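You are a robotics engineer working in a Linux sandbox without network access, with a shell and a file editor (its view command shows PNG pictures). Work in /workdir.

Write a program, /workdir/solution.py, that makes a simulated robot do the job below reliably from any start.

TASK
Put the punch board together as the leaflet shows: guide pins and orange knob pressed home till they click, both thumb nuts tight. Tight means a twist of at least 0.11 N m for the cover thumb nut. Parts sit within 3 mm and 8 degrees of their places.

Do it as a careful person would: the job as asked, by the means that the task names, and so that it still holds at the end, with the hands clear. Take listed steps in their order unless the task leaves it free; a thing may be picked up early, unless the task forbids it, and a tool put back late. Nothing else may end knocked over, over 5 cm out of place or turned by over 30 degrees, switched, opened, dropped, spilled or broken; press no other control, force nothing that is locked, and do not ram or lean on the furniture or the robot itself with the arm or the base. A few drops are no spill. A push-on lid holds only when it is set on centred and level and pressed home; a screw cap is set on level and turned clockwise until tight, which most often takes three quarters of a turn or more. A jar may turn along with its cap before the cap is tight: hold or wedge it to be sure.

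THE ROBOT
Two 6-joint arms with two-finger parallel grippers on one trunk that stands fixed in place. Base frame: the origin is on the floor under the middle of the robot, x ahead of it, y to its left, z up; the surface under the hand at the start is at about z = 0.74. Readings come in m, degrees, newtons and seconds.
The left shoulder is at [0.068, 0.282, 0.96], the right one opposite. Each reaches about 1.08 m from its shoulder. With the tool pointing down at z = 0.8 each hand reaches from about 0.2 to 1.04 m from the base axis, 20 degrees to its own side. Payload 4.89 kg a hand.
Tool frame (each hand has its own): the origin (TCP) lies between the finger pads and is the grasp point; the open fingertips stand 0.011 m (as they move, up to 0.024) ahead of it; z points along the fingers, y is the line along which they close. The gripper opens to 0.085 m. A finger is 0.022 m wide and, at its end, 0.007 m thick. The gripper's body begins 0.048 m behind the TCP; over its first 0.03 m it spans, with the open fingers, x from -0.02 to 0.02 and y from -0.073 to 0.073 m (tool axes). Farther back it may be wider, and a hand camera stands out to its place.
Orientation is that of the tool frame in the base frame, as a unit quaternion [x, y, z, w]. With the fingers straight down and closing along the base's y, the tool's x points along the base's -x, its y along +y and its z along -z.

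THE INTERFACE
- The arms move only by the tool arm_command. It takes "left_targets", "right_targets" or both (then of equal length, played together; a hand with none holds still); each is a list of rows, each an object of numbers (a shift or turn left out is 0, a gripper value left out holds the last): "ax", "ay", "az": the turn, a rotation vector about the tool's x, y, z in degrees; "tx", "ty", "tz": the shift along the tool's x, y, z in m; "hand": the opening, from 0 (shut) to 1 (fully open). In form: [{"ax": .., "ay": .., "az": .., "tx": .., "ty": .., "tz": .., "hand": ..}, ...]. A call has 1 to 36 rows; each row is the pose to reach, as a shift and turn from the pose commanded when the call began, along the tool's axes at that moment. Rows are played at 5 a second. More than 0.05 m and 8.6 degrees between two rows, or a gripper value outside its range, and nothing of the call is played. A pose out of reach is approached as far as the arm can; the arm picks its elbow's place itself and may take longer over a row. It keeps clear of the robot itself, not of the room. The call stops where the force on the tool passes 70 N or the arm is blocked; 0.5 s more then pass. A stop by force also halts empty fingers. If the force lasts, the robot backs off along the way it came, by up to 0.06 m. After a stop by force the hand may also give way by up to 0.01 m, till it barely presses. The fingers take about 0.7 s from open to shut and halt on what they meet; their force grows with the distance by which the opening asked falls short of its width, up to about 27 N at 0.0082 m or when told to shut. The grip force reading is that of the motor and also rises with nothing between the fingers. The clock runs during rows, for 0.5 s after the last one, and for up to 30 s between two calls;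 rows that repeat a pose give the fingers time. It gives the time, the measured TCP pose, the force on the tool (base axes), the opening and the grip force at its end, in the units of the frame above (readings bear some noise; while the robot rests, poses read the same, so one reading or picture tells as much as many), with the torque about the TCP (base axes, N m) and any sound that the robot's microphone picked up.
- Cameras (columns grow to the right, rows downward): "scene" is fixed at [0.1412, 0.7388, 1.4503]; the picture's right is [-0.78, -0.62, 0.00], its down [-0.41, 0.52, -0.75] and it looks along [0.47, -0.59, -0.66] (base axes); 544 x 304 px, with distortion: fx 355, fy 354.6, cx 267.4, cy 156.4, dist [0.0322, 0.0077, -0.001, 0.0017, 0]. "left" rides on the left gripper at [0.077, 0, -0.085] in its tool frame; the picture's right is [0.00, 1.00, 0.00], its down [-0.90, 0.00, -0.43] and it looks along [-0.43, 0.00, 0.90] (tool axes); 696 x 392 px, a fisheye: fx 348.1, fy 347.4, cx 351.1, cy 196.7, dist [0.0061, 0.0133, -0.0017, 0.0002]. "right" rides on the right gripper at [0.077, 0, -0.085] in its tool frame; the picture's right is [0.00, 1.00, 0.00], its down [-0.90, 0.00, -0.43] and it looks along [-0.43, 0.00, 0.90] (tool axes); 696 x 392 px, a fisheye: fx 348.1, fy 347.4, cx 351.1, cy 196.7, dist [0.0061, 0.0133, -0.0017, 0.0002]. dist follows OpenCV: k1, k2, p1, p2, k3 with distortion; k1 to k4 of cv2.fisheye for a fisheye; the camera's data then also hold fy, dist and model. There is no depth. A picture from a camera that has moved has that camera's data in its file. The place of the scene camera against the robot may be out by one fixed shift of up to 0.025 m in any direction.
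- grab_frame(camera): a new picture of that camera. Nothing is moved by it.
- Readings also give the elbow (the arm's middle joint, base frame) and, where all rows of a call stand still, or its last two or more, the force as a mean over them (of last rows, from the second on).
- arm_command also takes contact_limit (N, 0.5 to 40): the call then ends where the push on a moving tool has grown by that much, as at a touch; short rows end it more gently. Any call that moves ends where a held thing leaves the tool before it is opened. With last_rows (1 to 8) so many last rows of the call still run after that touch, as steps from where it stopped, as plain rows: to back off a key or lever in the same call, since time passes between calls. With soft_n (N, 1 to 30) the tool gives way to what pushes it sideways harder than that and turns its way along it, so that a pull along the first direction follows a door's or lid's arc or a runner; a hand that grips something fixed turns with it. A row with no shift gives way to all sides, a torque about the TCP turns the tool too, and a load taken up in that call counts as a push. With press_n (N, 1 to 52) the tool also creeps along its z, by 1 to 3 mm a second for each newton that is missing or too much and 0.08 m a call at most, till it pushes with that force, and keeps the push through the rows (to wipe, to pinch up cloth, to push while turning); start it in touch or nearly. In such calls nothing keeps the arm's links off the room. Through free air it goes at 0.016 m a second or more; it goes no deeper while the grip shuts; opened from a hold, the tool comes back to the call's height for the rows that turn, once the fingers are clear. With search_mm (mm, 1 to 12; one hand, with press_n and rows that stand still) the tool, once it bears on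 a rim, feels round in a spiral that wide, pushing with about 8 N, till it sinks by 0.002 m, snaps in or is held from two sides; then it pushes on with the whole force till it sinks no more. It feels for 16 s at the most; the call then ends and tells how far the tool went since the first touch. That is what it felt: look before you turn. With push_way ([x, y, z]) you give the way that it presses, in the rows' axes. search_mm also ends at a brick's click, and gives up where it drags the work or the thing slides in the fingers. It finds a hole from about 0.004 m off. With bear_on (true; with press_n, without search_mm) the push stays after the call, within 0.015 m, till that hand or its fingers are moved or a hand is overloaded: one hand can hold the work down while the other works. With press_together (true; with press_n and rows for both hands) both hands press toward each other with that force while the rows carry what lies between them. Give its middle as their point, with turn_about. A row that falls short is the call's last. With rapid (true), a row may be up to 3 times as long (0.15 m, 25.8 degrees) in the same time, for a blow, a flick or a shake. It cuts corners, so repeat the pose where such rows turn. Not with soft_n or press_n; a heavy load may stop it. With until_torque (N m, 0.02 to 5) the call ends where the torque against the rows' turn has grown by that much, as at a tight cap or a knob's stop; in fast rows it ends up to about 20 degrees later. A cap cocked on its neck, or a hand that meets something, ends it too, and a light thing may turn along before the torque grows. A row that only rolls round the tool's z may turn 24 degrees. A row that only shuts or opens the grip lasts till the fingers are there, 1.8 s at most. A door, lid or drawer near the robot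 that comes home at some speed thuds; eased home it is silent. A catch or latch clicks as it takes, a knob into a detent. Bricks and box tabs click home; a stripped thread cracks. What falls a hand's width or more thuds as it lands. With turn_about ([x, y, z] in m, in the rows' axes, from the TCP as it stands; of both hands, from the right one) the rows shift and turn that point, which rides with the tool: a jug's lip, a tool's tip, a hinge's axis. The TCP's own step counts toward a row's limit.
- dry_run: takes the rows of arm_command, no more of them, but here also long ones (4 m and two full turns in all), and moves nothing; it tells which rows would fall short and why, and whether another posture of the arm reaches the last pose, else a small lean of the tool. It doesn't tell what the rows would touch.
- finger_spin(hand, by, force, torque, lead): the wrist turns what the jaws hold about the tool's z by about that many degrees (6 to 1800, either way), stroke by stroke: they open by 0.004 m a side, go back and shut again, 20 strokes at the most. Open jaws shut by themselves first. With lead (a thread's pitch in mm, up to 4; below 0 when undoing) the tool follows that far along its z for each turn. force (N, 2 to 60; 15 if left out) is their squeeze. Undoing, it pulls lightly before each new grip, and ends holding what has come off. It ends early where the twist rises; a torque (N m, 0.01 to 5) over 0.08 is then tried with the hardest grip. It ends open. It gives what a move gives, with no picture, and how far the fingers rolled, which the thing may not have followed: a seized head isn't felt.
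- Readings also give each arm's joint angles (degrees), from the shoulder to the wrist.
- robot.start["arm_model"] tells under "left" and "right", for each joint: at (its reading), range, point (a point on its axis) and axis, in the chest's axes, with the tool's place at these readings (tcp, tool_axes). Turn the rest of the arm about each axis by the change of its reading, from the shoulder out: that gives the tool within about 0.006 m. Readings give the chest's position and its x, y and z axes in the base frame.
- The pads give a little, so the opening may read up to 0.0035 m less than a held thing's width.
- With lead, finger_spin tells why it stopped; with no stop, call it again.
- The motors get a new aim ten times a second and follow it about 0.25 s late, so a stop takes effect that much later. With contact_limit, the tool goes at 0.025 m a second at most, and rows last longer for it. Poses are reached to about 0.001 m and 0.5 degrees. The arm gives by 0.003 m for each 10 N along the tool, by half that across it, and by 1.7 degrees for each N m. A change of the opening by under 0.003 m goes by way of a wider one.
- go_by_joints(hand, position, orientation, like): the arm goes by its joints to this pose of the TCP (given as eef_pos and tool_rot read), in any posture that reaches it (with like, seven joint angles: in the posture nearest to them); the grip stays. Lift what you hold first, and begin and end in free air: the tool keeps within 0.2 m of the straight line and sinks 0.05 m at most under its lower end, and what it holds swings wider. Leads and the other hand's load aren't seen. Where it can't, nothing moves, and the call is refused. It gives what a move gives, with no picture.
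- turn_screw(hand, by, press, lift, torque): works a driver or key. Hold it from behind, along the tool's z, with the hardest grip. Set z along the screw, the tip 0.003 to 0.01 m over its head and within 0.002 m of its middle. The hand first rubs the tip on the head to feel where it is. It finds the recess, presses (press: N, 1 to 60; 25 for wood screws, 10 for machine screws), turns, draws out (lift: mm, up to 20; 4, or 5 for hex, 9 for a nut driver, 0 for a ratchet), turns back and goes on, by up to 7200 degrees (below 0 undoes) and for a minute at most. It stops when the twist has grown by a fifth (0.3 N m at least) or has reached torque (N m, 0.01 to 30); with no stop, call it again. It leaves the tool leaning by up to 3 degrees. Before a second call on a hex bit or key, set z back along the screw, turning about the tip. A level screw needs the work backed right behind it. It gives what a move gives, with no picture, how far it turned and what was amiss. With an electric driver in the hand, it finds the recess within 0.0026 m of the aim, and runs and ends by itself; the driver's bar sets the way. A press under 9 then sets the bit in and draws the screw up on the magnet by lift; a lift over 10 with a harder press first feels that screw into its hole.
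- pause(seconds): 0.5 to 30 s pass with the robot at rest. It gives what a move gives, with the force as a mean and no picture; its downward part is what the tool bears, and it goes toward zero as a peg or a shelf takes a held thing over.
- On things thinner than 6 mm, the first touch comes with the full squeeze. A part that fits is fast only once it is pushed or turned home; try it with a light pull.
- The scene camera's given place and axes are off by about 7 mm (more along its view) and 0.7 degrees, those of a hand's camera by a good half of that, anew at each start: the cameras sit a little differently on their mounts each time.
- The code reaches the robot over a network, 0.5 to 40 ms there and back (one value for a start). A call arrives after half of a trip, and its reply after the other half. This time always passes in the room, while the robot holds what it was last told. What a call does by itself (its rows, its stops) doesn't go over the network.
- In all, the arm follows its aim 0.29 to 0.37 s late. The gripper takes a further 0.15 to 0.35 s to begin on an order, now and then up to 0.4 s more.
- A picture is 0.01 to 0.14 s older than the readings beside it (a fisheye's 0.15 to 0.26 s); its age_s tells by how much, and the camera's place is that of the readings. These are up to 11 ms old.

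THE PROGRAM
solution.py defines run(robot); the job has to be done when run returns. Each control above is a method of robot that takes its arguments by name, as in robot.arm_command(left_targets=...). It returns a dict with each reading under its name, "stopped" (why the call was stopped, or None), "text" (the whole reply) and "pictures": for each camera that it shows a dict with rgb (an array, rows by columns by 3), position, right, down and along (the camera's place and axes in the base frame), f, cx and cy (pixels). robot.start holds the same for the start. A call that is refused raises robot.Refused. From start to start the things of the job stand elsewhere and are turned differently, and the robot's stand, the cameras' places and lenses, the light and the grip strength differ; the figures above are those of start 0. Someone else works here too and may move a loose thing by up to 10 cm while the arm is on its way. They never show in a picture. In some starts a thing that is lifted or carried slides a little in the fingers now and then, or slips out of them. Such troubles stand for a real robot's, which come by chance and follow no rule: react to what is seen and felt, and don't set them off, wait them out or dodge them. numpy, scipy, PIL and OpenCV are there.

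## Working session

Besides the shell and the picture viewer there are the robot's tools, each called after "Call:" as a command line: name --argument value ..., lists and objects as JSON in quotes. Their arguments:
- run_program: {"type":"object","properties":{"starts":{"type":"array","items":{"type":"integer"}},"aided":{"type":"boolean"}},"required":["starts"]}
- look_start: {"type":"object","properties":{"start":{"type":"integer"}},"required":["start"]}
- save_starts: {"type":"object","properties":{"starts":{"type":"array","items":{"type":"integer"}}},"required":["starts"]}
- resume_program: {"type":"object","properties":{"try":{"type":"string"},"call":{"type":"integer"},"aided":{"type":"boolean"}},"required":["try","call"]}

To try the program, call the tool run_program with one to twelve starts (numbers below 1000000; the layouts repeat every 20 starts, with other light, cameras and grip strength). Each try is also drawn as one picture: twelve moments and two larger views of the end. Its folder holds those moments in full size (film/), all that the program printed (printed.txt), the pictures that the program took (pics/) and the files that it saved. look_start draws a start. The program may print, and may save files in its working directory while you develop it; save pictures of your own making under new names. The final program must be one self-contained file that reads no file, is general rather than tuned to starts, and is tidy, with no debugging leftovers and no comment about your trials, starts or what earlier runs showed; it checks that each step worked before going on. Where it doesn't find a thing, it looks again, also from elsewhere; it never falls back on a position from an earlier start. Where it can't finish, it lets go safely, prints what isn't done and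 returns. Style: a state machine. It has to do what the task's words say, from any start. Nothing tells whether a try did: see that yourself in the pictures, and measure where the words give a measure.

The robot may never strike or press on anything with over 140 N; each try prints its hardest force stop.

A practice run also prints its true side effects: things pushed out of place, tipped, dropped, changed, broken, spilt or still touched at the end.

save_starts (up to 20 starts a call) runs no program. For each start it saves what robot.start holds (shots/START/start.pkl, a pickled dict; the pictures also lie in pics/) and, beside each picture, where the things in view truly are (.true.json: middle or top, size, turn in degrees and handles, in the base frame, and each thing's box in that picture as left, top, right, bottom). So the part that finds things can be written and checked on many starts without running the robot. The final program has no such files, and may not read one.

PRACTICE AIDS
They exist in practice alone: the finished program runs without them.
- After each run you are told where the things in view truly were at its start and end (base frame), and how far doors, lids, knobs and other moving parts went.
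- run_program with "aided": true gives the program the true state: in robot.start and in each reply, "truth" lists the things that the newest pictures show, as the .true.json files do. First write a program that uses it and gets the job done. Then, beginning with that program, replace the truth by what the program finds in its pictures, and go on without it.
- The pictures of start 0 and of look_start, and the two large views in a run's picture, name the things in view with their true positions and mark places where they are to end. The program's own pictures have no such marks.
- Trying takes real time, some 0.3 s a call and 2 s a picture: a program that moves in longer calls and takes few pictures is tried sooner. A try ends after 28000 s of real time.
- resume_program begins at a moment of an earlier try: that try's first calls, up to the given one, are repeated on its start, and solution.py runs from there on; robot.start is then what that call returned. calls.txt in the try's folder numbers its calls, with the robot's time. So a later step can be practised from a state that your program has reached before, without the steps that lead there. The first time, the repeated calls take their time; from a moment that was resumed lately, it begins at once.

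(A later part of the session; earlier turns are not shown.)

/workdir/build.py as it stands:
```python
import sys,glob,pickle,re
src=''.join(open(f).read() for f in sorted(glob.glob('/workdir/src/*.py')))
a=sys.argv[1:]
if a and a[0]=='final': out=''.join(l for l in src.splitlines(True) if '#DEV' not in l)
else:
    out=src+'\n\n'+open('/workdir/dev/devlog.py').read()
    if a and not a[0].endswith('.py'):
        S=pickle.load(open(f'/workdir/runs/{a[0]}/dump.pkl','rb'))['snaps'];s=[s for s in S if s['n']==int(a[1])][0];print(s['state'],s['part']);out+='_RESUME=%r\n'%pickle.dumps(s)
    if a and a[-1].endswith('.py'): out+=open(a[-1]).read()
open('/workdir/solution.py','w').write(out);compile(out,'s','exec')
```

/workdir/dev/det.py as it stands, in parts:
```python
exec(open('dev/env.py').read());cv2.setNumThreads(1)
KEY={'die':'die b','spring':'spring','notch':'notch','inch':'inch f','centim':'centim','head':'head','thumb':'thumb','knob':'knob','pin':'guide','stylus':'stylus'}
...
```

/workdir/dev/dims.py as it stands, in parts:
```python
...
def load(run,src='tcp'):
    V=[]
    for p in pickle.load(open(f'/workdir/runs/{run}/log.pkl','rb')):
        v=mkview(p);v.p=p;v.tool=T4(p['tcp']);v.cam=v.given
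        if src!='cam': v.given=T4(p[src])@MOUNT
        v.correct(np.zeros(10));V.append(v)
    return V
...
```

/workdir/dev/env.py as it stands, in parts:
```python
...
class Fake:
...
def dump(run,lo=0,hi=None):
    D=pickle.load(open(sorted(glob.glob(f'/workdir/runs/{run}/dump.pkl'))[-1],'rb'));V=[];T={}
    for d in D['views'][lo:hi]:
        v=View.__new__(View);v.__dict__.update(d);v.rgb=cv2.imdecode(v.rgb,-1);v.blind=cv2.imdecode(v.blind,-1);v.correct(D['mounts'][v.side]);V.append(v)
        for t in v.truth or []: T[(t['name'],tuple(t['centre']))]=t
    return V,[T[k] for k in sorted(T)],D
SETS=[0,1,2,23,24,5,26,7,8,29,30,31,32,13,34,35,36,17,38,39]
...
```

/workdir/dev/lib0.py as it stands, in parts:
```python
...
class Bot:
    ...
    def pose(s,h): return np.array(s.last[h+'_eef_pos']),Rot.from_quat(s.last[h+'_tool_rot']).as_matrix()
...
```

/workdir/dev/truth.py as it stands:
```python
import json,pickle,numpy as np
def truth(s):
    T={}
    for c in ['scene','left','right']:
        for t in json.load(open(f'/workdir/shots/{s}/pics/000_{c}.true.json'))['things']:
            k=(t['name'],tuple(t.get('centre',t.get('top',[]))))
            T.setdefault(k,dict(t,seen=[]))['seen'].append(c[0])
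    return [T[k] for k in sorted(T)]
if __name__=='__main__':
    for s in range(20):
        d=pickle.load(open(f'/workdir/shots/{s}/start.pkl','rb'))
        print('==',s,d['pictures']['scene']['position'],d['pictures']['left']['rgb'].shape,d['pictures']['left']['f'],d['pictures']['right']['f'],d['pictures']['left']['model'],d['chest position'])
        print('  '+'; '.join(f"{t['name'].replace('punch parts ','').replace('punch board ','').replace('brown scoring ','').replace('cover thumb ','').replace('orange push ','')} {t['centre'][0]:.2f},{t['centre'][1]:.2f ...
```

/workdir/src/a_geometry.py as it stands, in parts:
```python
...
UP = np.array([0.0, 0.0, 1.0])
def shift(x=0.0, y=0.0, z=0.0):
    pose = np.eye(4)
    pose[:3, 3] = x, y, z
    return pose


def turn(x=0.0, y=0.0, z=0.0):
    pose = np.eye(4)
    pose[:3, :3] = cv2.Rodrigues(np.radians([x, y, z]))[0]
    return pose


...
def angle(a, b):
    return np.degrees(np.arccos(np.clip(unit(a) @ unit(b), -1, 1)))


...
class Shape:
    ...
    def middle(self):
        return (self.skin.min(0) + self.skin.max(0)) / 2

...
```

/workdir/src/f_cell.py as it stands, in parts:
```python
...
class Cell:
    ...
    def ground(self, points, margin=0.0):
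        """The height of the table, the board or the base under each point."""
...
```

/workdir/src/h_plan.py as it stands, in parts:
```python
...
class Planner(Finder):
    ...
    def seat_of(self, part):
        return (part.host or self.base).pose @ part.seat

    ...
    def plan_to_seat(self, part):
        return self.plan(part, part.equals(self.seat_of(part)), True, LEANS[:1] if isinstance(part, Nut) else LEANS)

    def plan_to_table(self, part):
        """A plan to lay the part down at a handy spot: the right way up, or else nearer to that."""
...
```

```bash
cd /workdir; sleep 45; grep -h RES tmp/o0 tmp/o1 | grep -E "RES 3[89]"; cat > /tmp/mk.py <<'E'
exec(open('dev/env.py').read())
import re
W={}
for l in open('tmp/o0').readlines()+open('tmp/o1').readlines():
    if l.startswith('=='): d=W[int(l.split()[1])]={}
    m=re.match(r'\[.*?\] +(?:found |stand )?(.*?) \((.*)\) ([\d.]+)',l)
    if m and not m[1].startswith('rec'):
        x=[float(v) for v in m[2].replace('|','').split()];p=shift(*x[:3]);p[:3,:3]=Rotation.from_euler('ZYX',x[3:],degrees=True).as_matrix();d[m[1]]=p
for s in W: b=[t for t in truth(s%20) if 'base' in t['name']][0];W[s]['base']=shift(b['centre'][0]*1000,b['centre'][1]*1000,740)@turn(z=b['yaw'])
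pickle.dump(W,open('tmp/worlds.pkl','wb'))
E
python3 /tmp/mk.py
cat > dev/plans.py <<'E'
exec(open('dev/env.py').read())
W=pickle.load(open('tmp/worlds.pkl','rb'))
for s in (SETS[int(sys.argv[1])::2] if len(sys.argv)<3 else map(int,sys.argv[2:])):
    j=Job(Fake(s));t0=time.time();o=[]
    for t in [j.base,j.leaflet,*j.boards,*j.parts]: t.pose=W[s][t.name]
    for p in j.parts:
        if isinstance(p,Spring) and p.pose[2,2]>.7: p.pose=shift(*p.middle[:2],j.ground(p.middle[None])[0])
        r=p.name.split()[-1]+':'
        for _ in range(3):
            q=j.plan_to_seat(p);direct=q.arm
            if not direct: q=j.plan_to_table(p)
            if not q.arm: r+='NONE';break
            r+='%s%.0f/%.0f(%.1f)'%(q.arm.side[0],angle((q.source@q.hold)[:3,2],-UP),angle((q.target@q.hold)[:3,2],-UP),q.cost);p.pose=q.target
            if direct: break
            r+='>[%d,%d]'%tuple(p.middle[:2])
        p.pose=j.seat_of(p);o.append(r)
    print(s,round(time.time()-t0),' '.join(o),flush=True)
E
export OMP_NUM_THREADS=1; python3 dev/plans.py 0 > tmp/p0 2>&1 & python3 dev/plans.py 1 > tmp/p1 2>&1; wait; cat tmp/p0 tmp/p1
```

```text
RES 38 21 53 []
RES 39 27 50 ['left spring d2.3 tilt 7/0', 'right spring d2.2 tilt 7/0']
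0 37 block:r1/0(1.2) pin:l1/0(0.7) pin:l1/0(0.7) spring:l0/0(1.4) spring:l0/0(1.4) punch:r0/0(0.7) fence:l1/0(1.3) fence:r4/0(1.2) cover:r3/0(0.5) nut:r2/0(1.0) nut:r2/0(0.9) knob:r0/0(1.1) stylus:r0/0(0.3)
2 37 block:l1/0(1.3) pin:l1/0(0.6) pin:l0/0(0.7) spring:l0/0(1.4) spring:r0/0(1.5) punch:r22/15(1.9) fence:l5/0(1.1) fence:l1/0(1.3) cover:r4/0(0.7) nut:r2/0(1.0) nut:r52/38(8.3)>[566,25]r0/0(0.9) knob:l1/0(1.1) stylus:r0/0(0.3)
24 22 block:l5/4(1.5) pin:l5/4(0.8) pin:l5/4(0.8) spring:r0/0(1.4) spring:l4/4(1.7) punch:r22/15(2.5) fence:l1/0(1.6) fence:l22/22(3.3) cover:r0/0(0.6) nut:r1/0(1.0) nut:r2/0(1.0) knob:r1/0(1.1) stylus:r0/0(0.3)
26 29 block:l0/0(1.1) pin:l1/0(0.6) pin:l0/0(0.7) spring:l0/0(1.4) spring:l0/0(1.4) punch:l46/9(5.4) fence:l0/0(1.3) fence:l1/0(1.3) cover:r5/0(0.6) nut:r2/0(1.2) nut:r2/0(1.1) knob:r2/0(1.1) stylus:r0/0(0.3)
8 32 block:r0/0(1.5) pin:l0/0(0.6) pin:l1/0(0.6) spring:l12/15(2.8)>[640,-143]l0/0(1.7)>[640,-143]l0/0(1.7)>[640,-143] spring:l0/0(1.4) punch:r22/15(1.9) fence:l19/22(3.3)>[730,-333]r0/0(1.3) fence:l0/0(1.1) cover:r0/0(0.8) nut:r2/0(1.0) nut:r1/0(1.0) knob:r1/0(1.1) stylus:r0/0(0.3)
30 21 block:l0/0(1.0) pin:l1/0(0.6) pin:l1/0(0.6) spring:l0/0(1.4) spring:l0/0(1.4) punch:r1/38(3.6) fence:l0/0(1.5) fence:l6/0(1.5) cover:r3/0(0.7) nut:r1/0(0.9) nut:r2/0(1.0) knob:r2/0(1.1) stylus:r0/0(0.3)
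32 16 block:l1/0(1.1) pin:l1/0(0.6) pin:l1/0(0.7) spring:r0/0(1.5) spring:l0/0(1.4) punch:l22/15(1.8) fence:l4/0(1.3) fence:l4/0(1.3) cover:r0/0(0.7) nut:r2/0(1.0) nut:r1/0(1.0) knob:r9/4(1.2) stylus:r0/0(0.3)
34 12 block:l1/0(1.2) pin:l0/0(0.6) pin:l1/0(0.7) spring:l0/0(1.4) spring:l0/0(1.4) punch:l21/15(1.8) fence:l2/0(1.2) fence:l2/0(1.3) cover:r0/0(0.6) nut:r3/0(1.0) nut:r8/0(1.2) knob:r2/0(1.1) stylus:r0/0(0.3)
36 18 block:l0/0(1.1) pin:l0/0(0.7) pin:l0/0(0.7) spring:r0/0(1.4) spring:l0/0(1.6) punch:r21/15(1.9) fence:r10/0(1.4) fence:l4/0(1.3) cover:r3/0(0.6) nut:r3/0(1.0) nut:r0/0(0.9) knob:r1/0(1.1) stylus:r1/0(0.3)
38 23 block:l11/0(1.3) pin:l0/0(0.7) pin:l1/0(0.7) spring:l0/0(1.4) spring:l0/0(1.5) punch:r14/22(2.0) fence:l1/0(1.1) fence:l4/4(2.0) cover:l15/15(1.4) nut:r3/0(0.9)>[664,0]l0/0(0.9) nut:r1/0(0.7)>[664,0]l0/0(1.1) knob:l1/0(1.1) stylus:r9/9(0.6)
1 33 block:r39/38(5.6) pin:l0/0(0.6) pin:l0/0(0.7) spring:l4/4(1.7) spring:l0/0(1.4) punch:l22/15(2.2) fence:r1/0(1.3) fence:l11/9(2.2) cover:r1/0(0.6) nut:r2/0(1.0) nut:r2/0(1.0) knob:r1/0(1.1) stylus:r0/0(0.3)
23 32 block:l0/0(1.3) pin:l1/0(0.7) pin:l1/0(0.7) spring:l0/0(1.6) spring:l0/0(1.5) punch:r22/15(2.1) fence:l1/0(1.3) fence:l0/0(1.3) cover:r11/15(1.0) nut:r17/15(1.6)>[618,117]l0/0(0.9) nut:l1/0(1.0) knob:r10/9(1.4) stylus:r4/4(0.4)
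5 29 block:l38/38(6.8) pin:l1/0(0.6) pin:l0/0(0.6) spring:l0/0(1.4) spring:l0/0(1.4) punch:r21/15(2.1) fence:r1/0(1.1) fence:l1/0(1.3) cover:r3/0(0.8) nut:r3/0(0.9) nut:r2/0(1.1) knob:l1/0(1.1) stylus:r4/4(0.5)
7 38 block:l1/0(1.2) pin:l0/0(0.7) pin:l0/0(0.7) spring:l0/0(1.4) spring:l0/0(1.6) punch:l21/15(1.9) fence:l0/0(1.3) fence:r6/0(1.4) cover:r1/0(0.6) nut:l36/0(2.6) nut:r2/0(0.9) knob:r2/0(1.1) stylus:r0/0(0.3)
29 30 block:r0/0(1.1) pin:l0/0(0.6) pin:l0/0(0.7) spring:l0/0(1.4) spring:l0/0(1.4) punch:r2/38(3.0) fence:l5/4(1.3) fence:r5/0(1.7) cover:r4/0(0.6) nut:l5/0(1.0) nut:r3/0(0.9) knob:r3/0(1.1) stylus:r0/0(0.3)
31 16 block:l0/0(1.1) pin:l1/0(0.6) pin:l1/0(0.6) spring:l0/0(1.6) spring:l0/0(1.4) punch:r21/15(1.9) fence:l9/9(2.4) fence:l1/0(1.4) cover:l3/0(0.5) nut:r2/0(0.9) nut:r1/0(1.0) knob:r1/0(1.1) stylus:r0/0(0.3)
13 14 block:l7/9(1.8) pin:l4/4(0.8) pin:l9/9(1.0) spring:l4/4(1.6) spring:l9/9(1.8) punch:r21/15(1.8) fence:l4/0(1.1) fence:l22/22(4.0) cover:r15/15(1.4) nut:r16/15(1.6)>[674,23]l0/0(1.0) nut:r16/15(1.5)>[674,23]r0/0(0.7)>[674,23]r0/0(0.7)>[674,23] knob:r9/9(1.8) stylus:r9/9(0.6)
35 11 block:l14/0(1.6) pin:l0/0(0.6) pin:l0/0(0.6) spring:l4/4(1.6) spring:r0/0(1.4) punch:r29/9(2.5) fence:l1/0(1.3) fence:l1/0(1.2) cover:r3/0(0.8) nut:l0/0(1.0) nut:l0/0(0.9) knob:r10/9(1.4) stylus:r0/0(0.3)
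17 13 block:l9/0(1.5) pin:l0/0(0.6) pin:l0/0(0.7) spring:l0/0(1.4) spring:l0/0(1.4) punch:r28/9(2.3) fence:l22/22(3.5) fence:l4/4(1.7) cover:r13/15(1.4)>[688,61]l0/0(0.7) nut:r2/0(1.0) nut:r7/4(1.2)>[698,21]l0/0(1.2) knob:r4/4(1.2) stylus:r30/30(2.6)
39 16 block:l2/0(1.3) pin:l0/0(0.7) pin:l0/0(0.7) spring:l0/0(1.5) spring:l0/0(1.6) punch:r21/15(2.2) fence:l0/0(1.2) fence:l10/4(1.8) cover:r1/0(0.5) nut:r2/0(1.0) nut:r1/0(0.9) knob:r6/4(1.2) stylus:r0/0(0.3)
```

```bash
cd /workdir; sed -i 's/^        log(.   aim lost/        log(\x27   aim lost/' src/d_arm.py; python3 build.py
```

```text
(no output)
```

Call:
run_program --starts '[40,31,36]' --aided true

```text
start 40: the program ran to its end; ended at 572 s after 275 calls; force stops 0; side effects: none; picture: runs/010_start40/film.png
truly, at the start (base frame, m): punch board base middle [0.68, -0.031, 0.772], turned -90.0 degrees; die block middle [0.663, 0.213, 0.753], turned 142.0 degrees; coil spring middle [0.607, 0.328, 0.753], turned -4.0 degrees; inch fence middle [0.539, 0.469, 0.745], turned -62.0 degrees; coil spring middle [0.705, 0.453, 0.747], turned -80.0 degrees; centimetre fence middle [0.499, 0.14, 0.749], turned 158.0 degrees; notch punch middle [0.573, -0.216, 0.764], turned 139.0 degrees; head cover middle [0.774, -0.239, 0.761], turned -144.0 degrees; brown scoring stylus middle [0.73, -0.43, 0.8], turned -90.0 degrees; guide pin middle [0.556, 0.354, 0.765], turned -85.0 degrees; guide pin middle [0.56, 0.304, 0.765], turned -85.0 degrees; cover thumb nut middle [0.865, -0.394, 0.747], turned -51.0 degrees; cover thumb nut middle [0.735, -0.341, 0.753], turned -86.0 degrees; orange push knob middle [0.495, -0.138, 0.753], turned -40.0 degrees; first punch parts board middle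 [0.634, 0.265, 0.749], turned -85.0 degrees; second punch parts board middle [0.645, -0.335, 0.754], turned -90.0 degrees
truly, at the end (base frame, m): punch board base middle [0.677, -0.031, 0.772], turned -89.0 degrees; die block middle [0.721, -0.031, 0.752], turned -89.0 degrees; inch fence middle [0.731, 0.048, 0.755], turned -89.0 degrees; coil spring middle [0.733, -0.017, 0.767], turned -165.0 degrees; centimetre fence middle [0.494, 0.054, 0.745], turned 155.0 degrees; notch punch middle [0.724, -0.031, 0.773], turned -89.0 degrees; head cover middle [0.774, -0.239, 0.761], turned -144.0 degrees; brown scoring stylus middle [0.73, -0.43, 0.8], turned -90.0 degrees; cover thumb nut middle [0.865, -0.394, 0.747], turned -51.0 degrees; cover thumb nut middle [0.735, -0.341, 0.753], turned -86.0 degrees; orange push knob middle [0.495, -0.138, 0.753], turned -40.0 degrees; first punch parts board middle [0.634, 0.265, 0.749], turned -85.0 degrees
Not done: lost

start 31: the program ran to its end; ended at 1083 s after 426 calls; force stops 0; side effects: none; picture: runs/010_start31/film.png
truly, at the start (base frame, m): punch board base middle [0.663, 0.037, 0.772], turned -160.0 degrees; die block middle [0.659, 0.37, 0.753], turned 168.0 degrees; coil spring middle [0.814, 0.231, 0.747], turned -12.0 degrees; inch fence middle [0.498, 0.353, 0.745], turned -79.0 degrees; coil spring middle [0.593, 0.466, 0.747], turned 177.0 degrees; centimetre fence middle [0.826, 0.504, 0.745], turned -39.0 degrees; notch punch middle [0.602, -0.376, 0.757], turned -111.0 degrees; head cover middle [0.508, -0.182, 0.758], turned 79.0 degrees; brown scoring stylus middle [0.746, -0.356, 0.8], turned -88.0 degrees; guide pin middle [0.575, 0.42, 0.765], turned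 -90.0 degrees; guide pin middle [0.575, 0.37, 0.765], turned -90.0 degrees; cover thumb nut middle [0.905, -0.272, 0.747], turned 45.0 degrees; cover thumb nut middle [0.654, -0.433, 0.747], turned 62.0 degrees; orange push knob middle [0.705, -0.238, 0.759], turned -35.0 degrees; first punch parts board middle [0.645, 0.325, 0.749], turned -90.0 degrees; second punch parts board middle [0.658, -0.265, 0.754], turned -88.0 degrees
truly, at the end (base frame, m): punch board base middle [0.659, 0.038, 0.772], turned -159.0 degrees; die block middle [0.676, -0.003, 0.752], turned -159.0 degrees; inch fence middle [0.752, 0.015, 0.755], turned -159.0 degrees; centimetre fence middle [0.605, -0.042, 0.755], turned -159.0 degrees; notch punch middle [0.676, -0.004, 0.772], turned -159.0 degrees; head cover middle [0.674, -0.004, 0.777], turned -159.0 degrees; brown scoring stylus middle [0.585, -0.08, 0.804], turned -71.0 degrees; cover thumb nut middle [0.726, 0.005, 0.801], turned -86.0 degrees; cover thumb nut middle [0.632, -0.031, 0.802], turned -27.0 degrees; orange push knob middle [0.674, 0.001, 0.8], turned -8.0 degrees; first punch parts board middle [0.645, 0.325, 0.749], turned -90.0 degrees; second punch parts board middle [0.658, -0.265, 0.754], turned -88.0 degrees

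start 36: the program ran to its end; ended at 1144 s after 429 calls; force stops 0; side effects: none; picture: runs/010_start36/film.png
truly, at the start (base frame, m): punch board base middle [0.664, -0.044, 0.772], turned -98.0 degrees; die block middle [0.805, 0.19, 0.753], turned 2.0 degrees; coil spring middle [0.667, 0.207, 0.753], turned -177.0 degrees; inch fence middle [0.573, 0.242, 0.751], turned -77.0 degrees; coil spring middle [0.818, 0.258, 0.753], turned 75.0 degrees; centimetre fence middle [0.819, 0.402, 0.749], turned 54.0 degrees; notch punch middle [0.528, -0.302, 0.751], turned -1.0 degrees; head cover middle [0.558, -0.443, 0.758], turned 107.0 degrees; brown scoring stylus middle [0.78, -0.43, 0.8], turned -90.0 degrees; guide pin middle [0.645, 0.374, 0.765], turned -99.0 degrees; guide pin middle [0.637, 0.325, 0.765], turned -99.0 degrees; cover thumb nut middle [0.929, -0.385, 0.747], turned -6.0 degrees; cover thumb nut middle [0.64, -0.332, 0.753], turned 81.0 degrees; orange push knob middle [0.829, -0.134, 0.753], turned 12.0 degrees; second punch parts board middle [0.695, -0.335, 0.754], turned -90.0 degrees; first punch parts board middle [0.699, 0.27, 0.749], turned -99.0 degrees
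truly, at the end (base frame, m): punch board base middle [0.664, -0.043, 0.772], turned -99.0 degrees; die block middle [0.708, -0.05, 0.752], turned -99.0 degrees; coil spring middle [0.637, 0.051, 0.756], turned 136.0 degrees; inch fence middle [0.731, 0.026, 0.755], turned -99.0 degrees; centimetre fence middle [0.707, -0.129, 0.755], turned -99.0 degrees; notch punch middle [0.709, -0.051, 0.771], turned -99.0 degrees; head cover middle [0.708, -0.05, 0.777], turned -99.0 degrees; brown scoring stylus middle [0.729, -0.167, 0.804], turned -70.0 degrees; guide pin middle [0.716, -0.064, 0.769], turned -172.0 degrees; guide pin middle [0.72, -0.038, 0.769], turned -172.0 degrees; cover thumb nut middle [0.726, -0.002, 0.802], turned -123.0 degrees; cover thumb nut middle [0.711, -0.101, 0.801], turned -49.0 degrees; orange push knob middle [0.702, -0.047, 0.798], turned 40.0 degrees; second punch parts board middle [0.695, -0.335, 0.754], turned -90.0 degrees; first punch parts board middle [0.699, 0.27, 0.749], turned -99.0 degrees
```

```bash
cd /workdir; grep -vE "STATE|   rec |found|stand|settled|located|board w|leaflet" runs/010_start31/log.txt | awk '!/   seat/ || /TRUE/' | sed 's/ -*0.0 -*0.0)/)/g' | cut -c1-215 | head -150
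```

```text
[54 t85 v26] right 12 (662.7 36.9 740.0 | -160.4) [-1.56  1.1   1.66  0.17 -0.04 -0.02  0.14 -1.67 -0.18 -0.01] 0.85
[71 t122 v34] left 12 (662.8 37.0 739.9 | -160.5) [-4.   -1.75  1.16 -0.17  0.11 -0.11 -0.21 -0.1  -1.06 -0.21] 0.86
[75 t159 v36] plan insert 1.05 left hold (0.0 11.0 30.7 | -0.0 0.0 180.0) pick (656.7 359.3 776.7 | 167.9 -0.0 -180.0) put (681.2 -14.9 775.2 | -160.5 -0.0 -180.0) 40
[77 t162 v37] hover (659.3 369.9 745.3 | 168.0 0.3 -0.1) 0.89
[79 t166 v37] down None (0.6 0.5 -1.0 | -0.1 -0.1 0.1) [0.  0.4 0.8]
[80 t168 v37] gripped 26.10 [-0.35 -0.12 -0.12] (-0.7 11.0 31.8 | -0.0 0.0 180.0)
[81 t168 v38] inhand [-0.54  0.08  1.12] [-0.22 -1.45 -0.09] 0.86 w 26.10 expect [659.17 370.47 753.4 ] TRUE [659. 370. 753.] tilt 0 z [0.746, 0.761]
[84 t171 v39] inhand [-0.67  0.05  5.09] [-0.03 -0.79  0.04] 0.87 w 26.10 expect [659.87 369.67 801.7 ] TRUE [660. 370. 798.] tilt 0 z [0.79, 0.806]
[87 t177 v40] inhand [ 0.01 -0.1   3.67] [ 0.12 -0.9  -0.09] 0.66 w 26.10 expect [678.53  -4.55 819.36] TRUE [678.  -5. 816.] tilt 0 z [0.808, 0.823]
[87 t177 v40] base at hover (662.8 36.8 739.9 | -160.5) 0.83
[88 t179 v40] hover None [ 0.57 -0.96  9.74] F [-0.2 -0.3 -2. ] w 26.10 None
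[89 t181 v40] entry stopped in row 8 (left hand): the force on the tool changed  [-0.23  0.24  4.84] F [ 0.5 -0.3 -1.4] w 26.10 None
[90 t198 v40] search None [-1.36  2.61  1.25] F [-0.69 -0.41  6.09] w 26.10 None
[97 t211 v42] base (659.6 39.0 739.9 | -158.9) 0.80
[97 t211 v42]    seat die block (-0.0 44.1 4.3 | 1.1 -0.2 0.1) 0.90 TRUE [675.  -2. 752.] tilt 0 z [0.745, 0.76]
[101 t217 v44] plan insert 0.63 left hold (0.0 -0.0 42.3 | -0.0 0.0 180.0) pick (574.9 369.9 788.3 | -165.0 0.0 -180.0) put (691.6 -7.3 788.1 | 179.9 0.0 -180.0) 20
[103 t221 v45] hover (575.0 370.0 746.0 | -78.8 -0.1 0.0) 0.58
[105 t226 v45] down None (-0.7 0.0 -0.3 | -0.2 0.0 0.1) [ 0.6  1.2 -0.6]
[106 t227 v45] gripped 5.70 [-0.06  0.05  0.18] (0.7 0.0 42.7 | -0.0 0.0 180.0)
[107 t227 v46] inhand [-0.39 -0.09 -0.42] [-0.04 -0.64 -0.  ] 0.52 w 5.70 expect [574.94 369.87 764.75] TRUE [575. 370. 765.] tilt 0 z [0.746, 0.784]
[110 t231 v47] inhand [-0.29 -0.07 -0.54] [-0.03 -1.24 -0.  ] 0.59 w 5.70 expect [575.24 369.57 813.25] TRUE [575. 370. 814.] tilt 0 z [0.795, 0.833]
[113 t236 v48] inhand [-0.27 -0.06 -0.55] [-0.03 -1.31 -0.  ] 0.60 w 5.70 expect [690.96  -7.6  830.25] TRUE [691.  -8. 830.] tilt 0 z [0.811, 0.849]
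[113 t236 v48] base at hover (659.7 38.8 739.9 | -159.0) 0.83
[114 t239 v48] hover None [ 0.46  0.23 18.19] F [ 0.4 -1.4  0.4] w 5.70 None
[115 t242 v48] entry stopped in row 11 (left hand): the force on the tool changed [ 0.06 -0.27  9.59] F [ 0.6  0.1 -1.1] w 5.70 None
[116 t244 v48] press 12 None [ 0.65 -0.27  3.79] F [-2.34  1.3   9.01] w 5.70 None
[117 t246 v48] press 20 None [ 1.82 -0.49 -3.71] F [-0.84  1.95 15.46] w 5.70 None
[118 t249 v48] press 30 None [ 2.03 -0.47 -4.51] F [-3.62  4.02 28.36] w 5.70 None
[120 t253 v48]    aim lost [ 2.04  0.13 15.06 -0.02  0.05  0.  ]
[125 t260 v50] base (659.8 38.7 739.9 | -158.9) 0.83
[125 t260 v50]    seat left guide pin (-13.5 53.9 5.9 | 1.2 -0.3 -3.4) 0.61 TRUE [692.  -8. 769.] tilt 2 z [0.75, 0.788]
[129 t267 v52] plan insert 0.64 left hold (0.0 -0.0 42.3 | -0.0 0.0 180.0) pick (574.6 419.9 788.3 | -158.6 0.0 -180.0) put (667.8 -17.5 788.1 | 177.6 0.0 -180.0) 20
[131 t271 v53] hover (574.9 419.9 746.2 | -176.5 -0.6 -0.1) 0.48
[133 t275 v53] down None (-0.7 0.2 0.4 | 0.0 -0.2 0.0) [-0.2 -0.3  1.4]
[134 t277 v53] gripped 6.00 [-0.13 -0.07  0.  ] (0.8 0.0 41.9 | -0.0 0.0 180.0)
[135 t277 v54] inhand [-0.42  0.04 -0.68] [ 0.02 -0.35  0.  ] 0.54 w 6.00 expect [574.51 420.01 764.75] TRUE [575. 420. 765.] tilt 0 z [0.746, 0.784]
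[138 t281 v55] inhand [-0.31 -0.02 -0.68] [-0.01 -1.25 -0.  ] 0.56 w 6.00 expect [574.51 419.51 814.95] TRUE [575. 420. 815.] tilt 0 z [0.796, 0.834]
[141 t286 v56] inhand [-0.41 -0.03 -0.75] [-0.01 -1.15 -0.  ] 0.56 w 6.00 expect [667.71 -17.37 829.95] TRUE [668. -17. 830.] tilt 0 z [0.811, 0.849]
[141 t286 v56] base at hover (659.8 38.6 739.9 | -158.9) 0.82
[142 t288 v56] hover None [-0.22 -0.04 18.69] F [-0.2 -0.5  0.5] w 6.00 None
[143 t292 v56] entry None [-0.22 -0.04 10.49] F [-0.8  0.9  3.4] w 6.00 None
[144 t293 v56] home stopped in row 5 (left hand): the force on the tool changed  [-0.22  0.06  7.79] F [ 0.9 -0.5 -0.8] w 6.00 None
[145 t295 v56] press 12 None [ 0.16 -0.06  3.79] F [-1.97  1.61  9.68] w 6.00 None
[146 t298 v56] press 20 None [ 1.2  -0.03 -3.6 ] F [-0.87  2.2  15.56] w 6.00 None
[147 t300 v56] press 30 None [ 1.28 -0.03 -3.71] F [-4.31  4.4  28.96] w 6.00 None
[149 t304 v56]    aim lost [ 0.37  0.36 14.88 -0.   -0.11 -0.11]
[154 t311 v58] base (659.9 38.9 739.9 | -158.9) 0.83
[154 t311 v58]    seat right guide pin (12.7 55.4 9.4 | 1.3 -1.1 -0.2) 0.82 TRUE [668. -18. 769.] tilt 1 z [0.75, 0.788]
[158 t318 v60] plan insert 1.64 left hold (-0.0 0.0 32.2 | -0.0 0.0 180.0) pick (593.0 466.0 771.9 | -147.1 0.0 -180.0) put (691.9 -7.5 791.7 | -172.3 0.0 -180.0) 25.60
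[160 t322 v61] hover (593.0 465.9 739.6 | 0.3 -0.5 0.2) 0.66
[162 t325 v61] down None (-1.0 0.9 0.0 | -0.0 -0.1 -0.1) [ 0.2 -0.2 -0.3]
[163 t327 v61] gripped 11.80 [-0.09  0.12  0.23] (1.1 0.0 31.1 | -0.0 0.0 180.0)
[164 t327 v62] inhand [ 0.36 -0.    0.09] [ 0.04 -3.02  0.  ] 0.58 w 11.80 expect [592.5  466.85 746.6 ] TRUE [593. 467. 747.] tilt 0 z [0.74, 0.754]
[167 t330 v63] inhand [-1.13 -0.17  1.22] [ 0.    0.55 -0.01] 0.65 w 11.80 expect [591.5  465.75 796.7 ] TRUE [592. 466. 797.] tilt 0 z [0.79, 0.804]
[170 t336 v64] inhand [ 0.02 -0.05  0.67] [ 0.08 -3.5  -0.  ] 0.55 w 11.80 expect [690.95  -7.91 819.81] TRUE [691.  -8. 820.] tilt 0 z [0.813, 0.827]
[170 t336 v64] base at hover (659.9 38.9 739.9 | -158.9) 0.81
[171 t338 v64] hover None [ 0.27 -0.86 30.2 ] F [ 0.2 -0.1 -0.5] w 11.80 None
[172 t341 v64] entry None [-0.63  0.34 18.8 ] F [-0.4 -0.2  0.2] w 11.80 None
[173 t345 v64] home stopped in row 16 (left hand): the force on the tool changed [-0.03 -0.66  0.3 ] F [ 0.  -1.1  0.6] w 11.80 None
[180 t356 v66] base (659.9 38.8 739.9 | -158.9) 0.80
[180 t356 v66]    seat left spring (-12.7 55.6 19.6 | 1.2 -2.2 2.3) 0.65 TRUE [692.  -8. 767.] tilt 0 z [0.76, 0.774]
[184 t362 v68] plan insert 1.34 left hold (-0.0 0.0 26.2 | -0.0 0.0 180.0) pick (814.1 230.7 765.9 | -179.1 0.0 180.0) put (667.9 -17.4 785.6 | -171.6 0.0 180.0) 25.60
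[186 t369 v69] hover (814.2 230.6 739.7 | -84.4 -0.1 0.1) 0.51
[188 t373 v69] down None (-0.1 0.2 -0.8 | -0.1 -0.0 -0.1) [-0.4  0.1 -0.2]
[189 t375 v69] gripped 12.00 [-0.16 -0.12 -0.08] (0.1 0.0 27.0 | -0.0 0.0 180.0)
[190 t375 v70] inhand [-0.07  0.    0.03] [-0.02 -2.29 -0.  ] 0.71 w 12.00 expect [814.13 231.04 746.6 ] TRUE [814. 231. 747.] tilt 0 z [0.74, 0.754]
[193 t378 v71] inhand [-1.32 -0.02  2.  ] [-0.06 -1.81 -0.  ] 0.63 w 12.00 expect [813.73 231.24 796.  ] TRUE [814. 231. 796.] tilt 0 z [0.789, 0.803]
[196 t383 v72] inhand [-0.66  0.07  0.87] [-0.02 -1.98 -0.  ] 0.56 w 12.00 expect [667.87 -17.45 819.2 ] TRUE [668. -18. 820.] tilt 0 z [0.813, 0.827]
[196 t383 v72] base at hover (660.2 38.9 739.9 | -158.9) 0.80
[197 t385 v72] hover None [ 0.   -0.25 29.  ] F [-0.5  0.4 -0.9] w 12.00 None
[198 t388 v72] entry None [-0.2   0.25 18.9 ] F [ 0.3 -0.5  0.4] w 12.00 None
[199 t392 v72] home stopped in row 15 (left hand): the force on the tool changed [-0.3  -0.05  0.3 ] F [0.2 0.1 0.5] w 12.00 None
[206 t403 v74] base (659.9 38.7 739.9 | -158.9) 0.83
[206 t403 v74]    seat right spring (12.8 55.5 19.9 | -3.1 -0.4 0.2) 0.53 TRUE [667. -17. 767.] tilt 0 z [0.76, 0.774]
[211 t413 v76] plan insert 1.92 right hold (-0.0 -5.7 39.5 | -90.0 15.0 -180.0) pick (615.5 -381.2 772.2 | 158.6 -21.0 -179.8) put (677.7 -7.3 793.8 | 112.3 15.0 180.0) 58
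[213 t417 v77] hover (598.3 -374.6 736.8 | -111.2 0.0 -36.0) 0.82
[215 t422 v77] down None (0.1 -0.2 -0.2 | 0.1 0.1 -0.1) [ 0.2  0.  -0.3]
[216 t424 v77] gripped 44.10 [-0.13 -0.15  0.24] (4.5 0.0 39.8 | -90.0 0.0 165.0)
[217 t424 v78] inhand [ 0.13 -0.05 -0.36] [ 0.04  0.36 -0.16] 0.83 w 44.10 expect [ 601.55 -375.87  756.15] TRUE [ 602. -376.  757.] tilt 36 z [0.731, 0.783]
[220 t427 v79] inhand [ 0.05 -0.03 -0.27] [ 0.05  0.45 -0.24] 0.81 w 44.10 expect [ 601.78 -375.17  805.92] TRUE [ 602. -375.  806.] tilt 36 z [0.78, 0.832]
[223 t433 v80] inhand [ 0.07 -0.04 -0.16] [-0.05 -0.42 -0.1 ] 0.78 w 44.10 expect [677.22  -4.79 829.6 ] TRUE [677.  -5. 830.] tilt 0 z [0.812, 0.848]
[223 t433 v80] base at hover (659.8 38.8 739.9 | -158.9) 0.83
[224 t435 v80] hover None [-0.47  0.76 14.4 ] F [-0.3  0.4 -1.5] w 44.10 None
[225 t438 v80] entry None [ 0.33 -0.14  4.2 ] F [ 0.   1.  -1.4] w 44.10 None
[226 t440 v80] home stopped in row 6 (right hand): the force on the tool changed [-0.39  0.54  0.61] F [-0.6 -0.2 -0.3] w 44.10 None
[233 t452 v82] base (659.7 38.8 739.9 | -159.0) 0.86
[233 t452 v82]    seat notch punch (0.5 55.4 14.9 | 0.9 -1.4 1.9) 0.72 TRUE [676.  -5. 773.] tilt 1 z [0.754, 0.791]
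[238 t463 v84] plan insert 2.90 left hold (9.2 0.0 27.8 | 180.0 -15.0 180.0) pick (495.9 362.1 767.8 | -78.9 -15.0 180.0) put (761.2 19.0 777.8 | -159.0 -15.0 180.0) 39.60
[240 t468 v85] hover (497.5 352.8 739.8 | 101.2 -0.1 -0.0) 0.86
[242 t472 v85] down None (-0.1 -0.3 0.1 | 0.2 -0.1 -0.2) [-0.3  0.  -0.2]
[243 t473 v85] gripped 25.90 [-0.27  0.14  0.15] (1.8 0.0 29.2 | 180.0 15.0 180.0)
[244 t473 v86] inhand [-0.23  0.1   0.54] [-0.03 -0.36  0.06] 0.85 w 25.90 expect [497.88 353.14 744.85] TRUE [498. 353. 745.] tilt 0 z [0.74, 0.75]
[247 t477 v87] inhand [-0.05  0.07  0.15] [-0.01  0.05 -0.01] 0.85 w 25.90 expect [497.08 353.94 793.65] TRUE [497. 354. 794.] tilt 0 z [0.789, 0.799]
[250 t483 v88] inhand [-0.18  0.11  0.27] [-0.06 -0.06  0.12] 0.88 w 25.90 expect [751.98  16.22 817.16] TRUE [752.  16. 817.] tilt 0 z [0.812, 0.823]
[250 t483 v88] base at hover (659.8 39.2 739.9 | -158.9) 0.83
[251 t484 v88] hover None [-0.02 -0.17 59.  ] F [-0.6  0.7 -0.9] w 25.90 None
[252 t487 v88] entry None [ 0.18 -0.17 49.6 ] F [ 0.6  0.1 -1.4] w 25.90 None
[253 t495 v88] home stopped in row 35 (left hand): the force on the tool changed [ 0.38 -0.47 -0.  ] F [0.3 1.1 1. ] w 25.90 None
[260 t506 v90] base (659.9 38.7 739.9 | -158.9) 0.80
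[260 t506 v90]    seat inch fence (-78.5 55.3 10.3 | 179.9 0.2 -0.5) 0.90 TRUE [753.  15. 755.] tilt 0 z [0.75, 0.76]
[264 t513 v92] plan insert 1.39 left hold (5.0 -0.0 25.5 | -0.0 0.0 180.0) pick (830.1 501.5 765.5 | -39.5 -0.0 -180.0) put (601.8 -42.7 775.4 | -158.9 0.0 180.0) 39.60
[266 t520 v93] hover (826.2 504.6 739.9 | -39.4 -0.3 0.1) 0.89
[268 t523 v93] down None (0.9 0.8 -0.2 | -0.1 -0.1 0.2) [ 0.3 -0.1  0.4]
[269 t525 v93] gripped 26.00 [-0.13  0.18  0.11] (-5.8 0.0 25.8 | -0.0 0.0 180.0)
[270 t525 v94] inhand [0.09 0.05 0.09] [-0.05  0.1  -0.01] 0.91 w 26.00 expect [825.66 503.96 744.85] TRUE [826. 504. 745.] tilt 0 z [0.74, 0.75]
[273 t529 v95] inhand [ 0.33  0.   -0.5 ] [ 0.02  0.52 -0.01] 0.88 w 26.00 expect [824.46 505.56 794.35] TRUE [825. 505. 795.] tilt 0 z [0.79, 0.8]
[276 t536 v96] inhand [ 0.26 -0.01 -0.36] [-0.    0.38 -0.03] 0.82 w 26.00 expect [605.78 -41.3  817.73] TRUE [606. -41. 818.] tilt 0 z [0.813, 0.823]
[276 t536 v96] base at hover (659.8 38.7 739.9 | -158.9) 0.78
[277 t537 v96] hover None [-0.33 -0.44 58.59] F [-0.1  0.2 -0.3] w 26.00 None
[278 t540 v96] entry None [-0.65 -0.06 48.58] F [ 0.7  0.7 -1. ] w 26.00 None
[279 t548 v96] home stopped in row 36 (left hand): the force on the tool changed [-0.75  0.26 -0.1 ] F [-1.1 -0.4 -1.4] w 26.00 None
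[286 t560 v98] base (660.2 38.9 739.9 | -158.9) 0.78
[286 t560 v98]    seat centimetre fence (79.2 54.8 10.0 | -0.4 -0.3 0.6) 0.90 TRUE [606. -41. 755.] tilt 0 z [0.75, 0.76]
[291 t570 v100] plan insert 0.52 left hold (0.0 -0.0 32.7 | -0.0 0.0 180.0) pick (507.0 -182.7 774.3 | 79.1 -0.1 178.1) put (676.4 -3.1 792.6 | -158.9 0.0 180.0) 65.80
[294 t580 v101] hover (508.8 -182.5 741.6 | 79.1 -0.1 -2.7) 0.82
[296 t584 v101] down None (0.3 -0.4 -0.5 | -0.0 -0.0 0.2) [ 0.2 -1.1 -1. ]
[297 t587 v101] gripped 52.00 [-0.09  0.26  0.23] (-0.2 0.0 33.3 | -0.0 0.0 180.0)
[298 t587 v102] inhand [ 0.03 -0.06  0.33] [-0.25 -0.16  0.17] 0.75 w 52.00 expect [ 507.06 -182.62  758.33] TRUE [ 507. -182.  758.] tilt 2 z [0.74, 0.776]
[301 t590 v103] inhand [ 0.09 -0.07  0.31] [-0.21 -0.17  0.18] 0.77 w 52.00 expect [ 506.86 -183.42  808.33] TRUE [ 507. -183.  808.] tilt 2 z [0.79, 0.827]
[304 t599 v104] inhand [-0.07 -0.03  0.46] [-0.21 -0.24  0.13] 0.77 w 52.00 expect [677.11  -3.53 829.72] TRUE [677.  -4. 829.] tilt 1 z [0.812, 0.847]
[304 t599 v104] base at hover (659.9 38.8 739.9 | -158.9) 0.89
[305 t601 v104] hover None [ 0.01 -0.02 49.07] F [ 0.7 -0.6 -0.6] w 52.00 None
[306 t604 v104] entry None [ 0.11  0.08 38.77] F [ 0.3  0.  -1. ] w 52.00 None
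[307 t610 v104] home stopped in row 28 (left hand): the force on the tool changed [ 0.05 -0.14  0.87] F [ 0.4 -0.5 -1. ] w 52.00 None
[314 t621 v106] base (659.7 38.9 739.9 | -158.9) 0.80
[314 t621 v106]    seat head cover (-0.1 44.7 20.1 | -0.1 0.2 -0.7) 0.67 TRUE [676.  -3. 777.] tilt 0 z [0.76, 0.794]
[319 t635 v108] plan insert 0.92 right hold (0.0 -0.0 26.6 | -0.0 0.0 180.0) pick (904.8 -271.3 766.6 | 177.7 0.0 180.0) put (726.1 5.6 819.8 | -131.4 0.0 -180.0) 36
[321 t643 v109] hover (905.1 -271.7 739.9 | -18.2 -0.9 0.6) 0.63
[323 t646 v109] down None (-0.8 -0.2 0.1 | -0.1 -0.0 0.2) [0.6 0.9 0.2]
[324 t648 v109] gripped 21.10 [0.26 0.   0.12] (0.8 0.0 26.4 | -0.0 0.0 180.0)
[325 t648 v110] inhand [-1.57 -0.01  2.05] [-0.04 -2.01 -0.  ] 0.71 w 21.10 expect [ 904.74 -271.65  747.  ] TRUE [ 905. -272.  747.] tilt 0 z [0.74, 0.754]
[328 t652 v111] inhand [-1.5  -0.03  1.98] [-0.03 -1.59 -0.  ] 0.73 w 21.10 expect [ 903.84 -272.35  796.9 ] TRUE [ 904. -272.  797.] tilt 0 z [0.79, 0.804]
[331 t660 v112] inhand [-1.28 -0.01  1.73] [-0.01 -2.34 -0.  ] 0.67 w 21.10 expect [726.78   5.37 818.5 ] TRUE [727.   5. 818.] tilt 0 z [0.811, 0.825]
[331 t660 v112] base at hover (660.0 38.4 739.9 | -158.9) 0.81
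[332 t661 v112] hover None [ 0.73 -0.17 15.29] F [ 0.1  0.7 -0.6] w 21.10 None
[333 t664 v112] entry stopped in row 11 (right hand): the force on the tool change [ 0.03 -0.77  6.79] F [ 0.7  0.4 -0.5] w 21.10 None
[334 t728 v112] spin None [-0.41  0.1   5.29] F [ 0.19  0.15 -0.02] w 32.50 None
[335 t789 v112] spin None [0.31 0.9  4.49] F [-0.27 -0.2  -0.13] w 32.50 None
[342 t804 v114] base (659.3 39.1 739.9 | -158.9) 0.87
[342 t804 v114]    seat left thumb nut (-50.1 54.8 54.6 | -7.0 0.6 -1.6) 0.61 TRUE [726.   6. 801.] tilt 0 z [0.794, 0.808]
[346 t812 v116] plan insert 0.97 right hold (0.0 -0.0 26.6 | -0.0 0.0 180.0) pick (654.5 -433.0 766.6 | 130.1 0.0 180.0) put (632.5 -30.2 819.8 | 167.2 0.0 180.0) 36
[348 t818 v117] hover (654.2 -433.7 739.9 | -79.5 -0.6 0.6) 0.63
[350 t821 v117] down None (0.2 -0.5 -0.1 | 0.0 0.2 0.2) [-0.4 -1.  -0.5]
[351 t823 v117] gripped 21.50 [-0.18  0.06  0.41] (-0.2 0.0 26.7 | -0.0 0.0 180.0)
[352 t823 v118] inhand [-1.01 -0.12  1.19] [-0.08 -1.21  0.  ] 0.67 w 21.50 expect [ 653.25 -434.07  747.01] TRUE [ 653. -434.  747.] tilt 0 z [0.74, 0.754]
[355 t827 v119] inhand [-1.26 -0.12  1.44] [-0.08 -1.9  -0.  ] 0.68 w 21.50 expect [ 654.31 -433.15  797.61] TRUE [ 654. -433.  798.] tilt 0 z [0.79, 0.805]
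[358 t832 v120] inhand [-1.65 -0.12  1.91] [-0.07 -2.48 -0.  ] 0.68 w 21.50 expect [631.59 -29.4  818.31] TRUE [632. -30. 818.] tilt 1 z [0.811, 0.826]
[358 t832 v120] base at hover (659.2 39.0 739.9 | -158.9) 0.89
[359 t834 v120] hover None [ 0.03 -0.29 15.01] F [-0.4  0.  -1.1] w 21.50 None
[360 t836 v120] entry stopped in row 11 (right hand): the force on the tool change [-0.47 -0.19  6.81] F [-0.5 -0.5 -0.6] w 21.50 None
```

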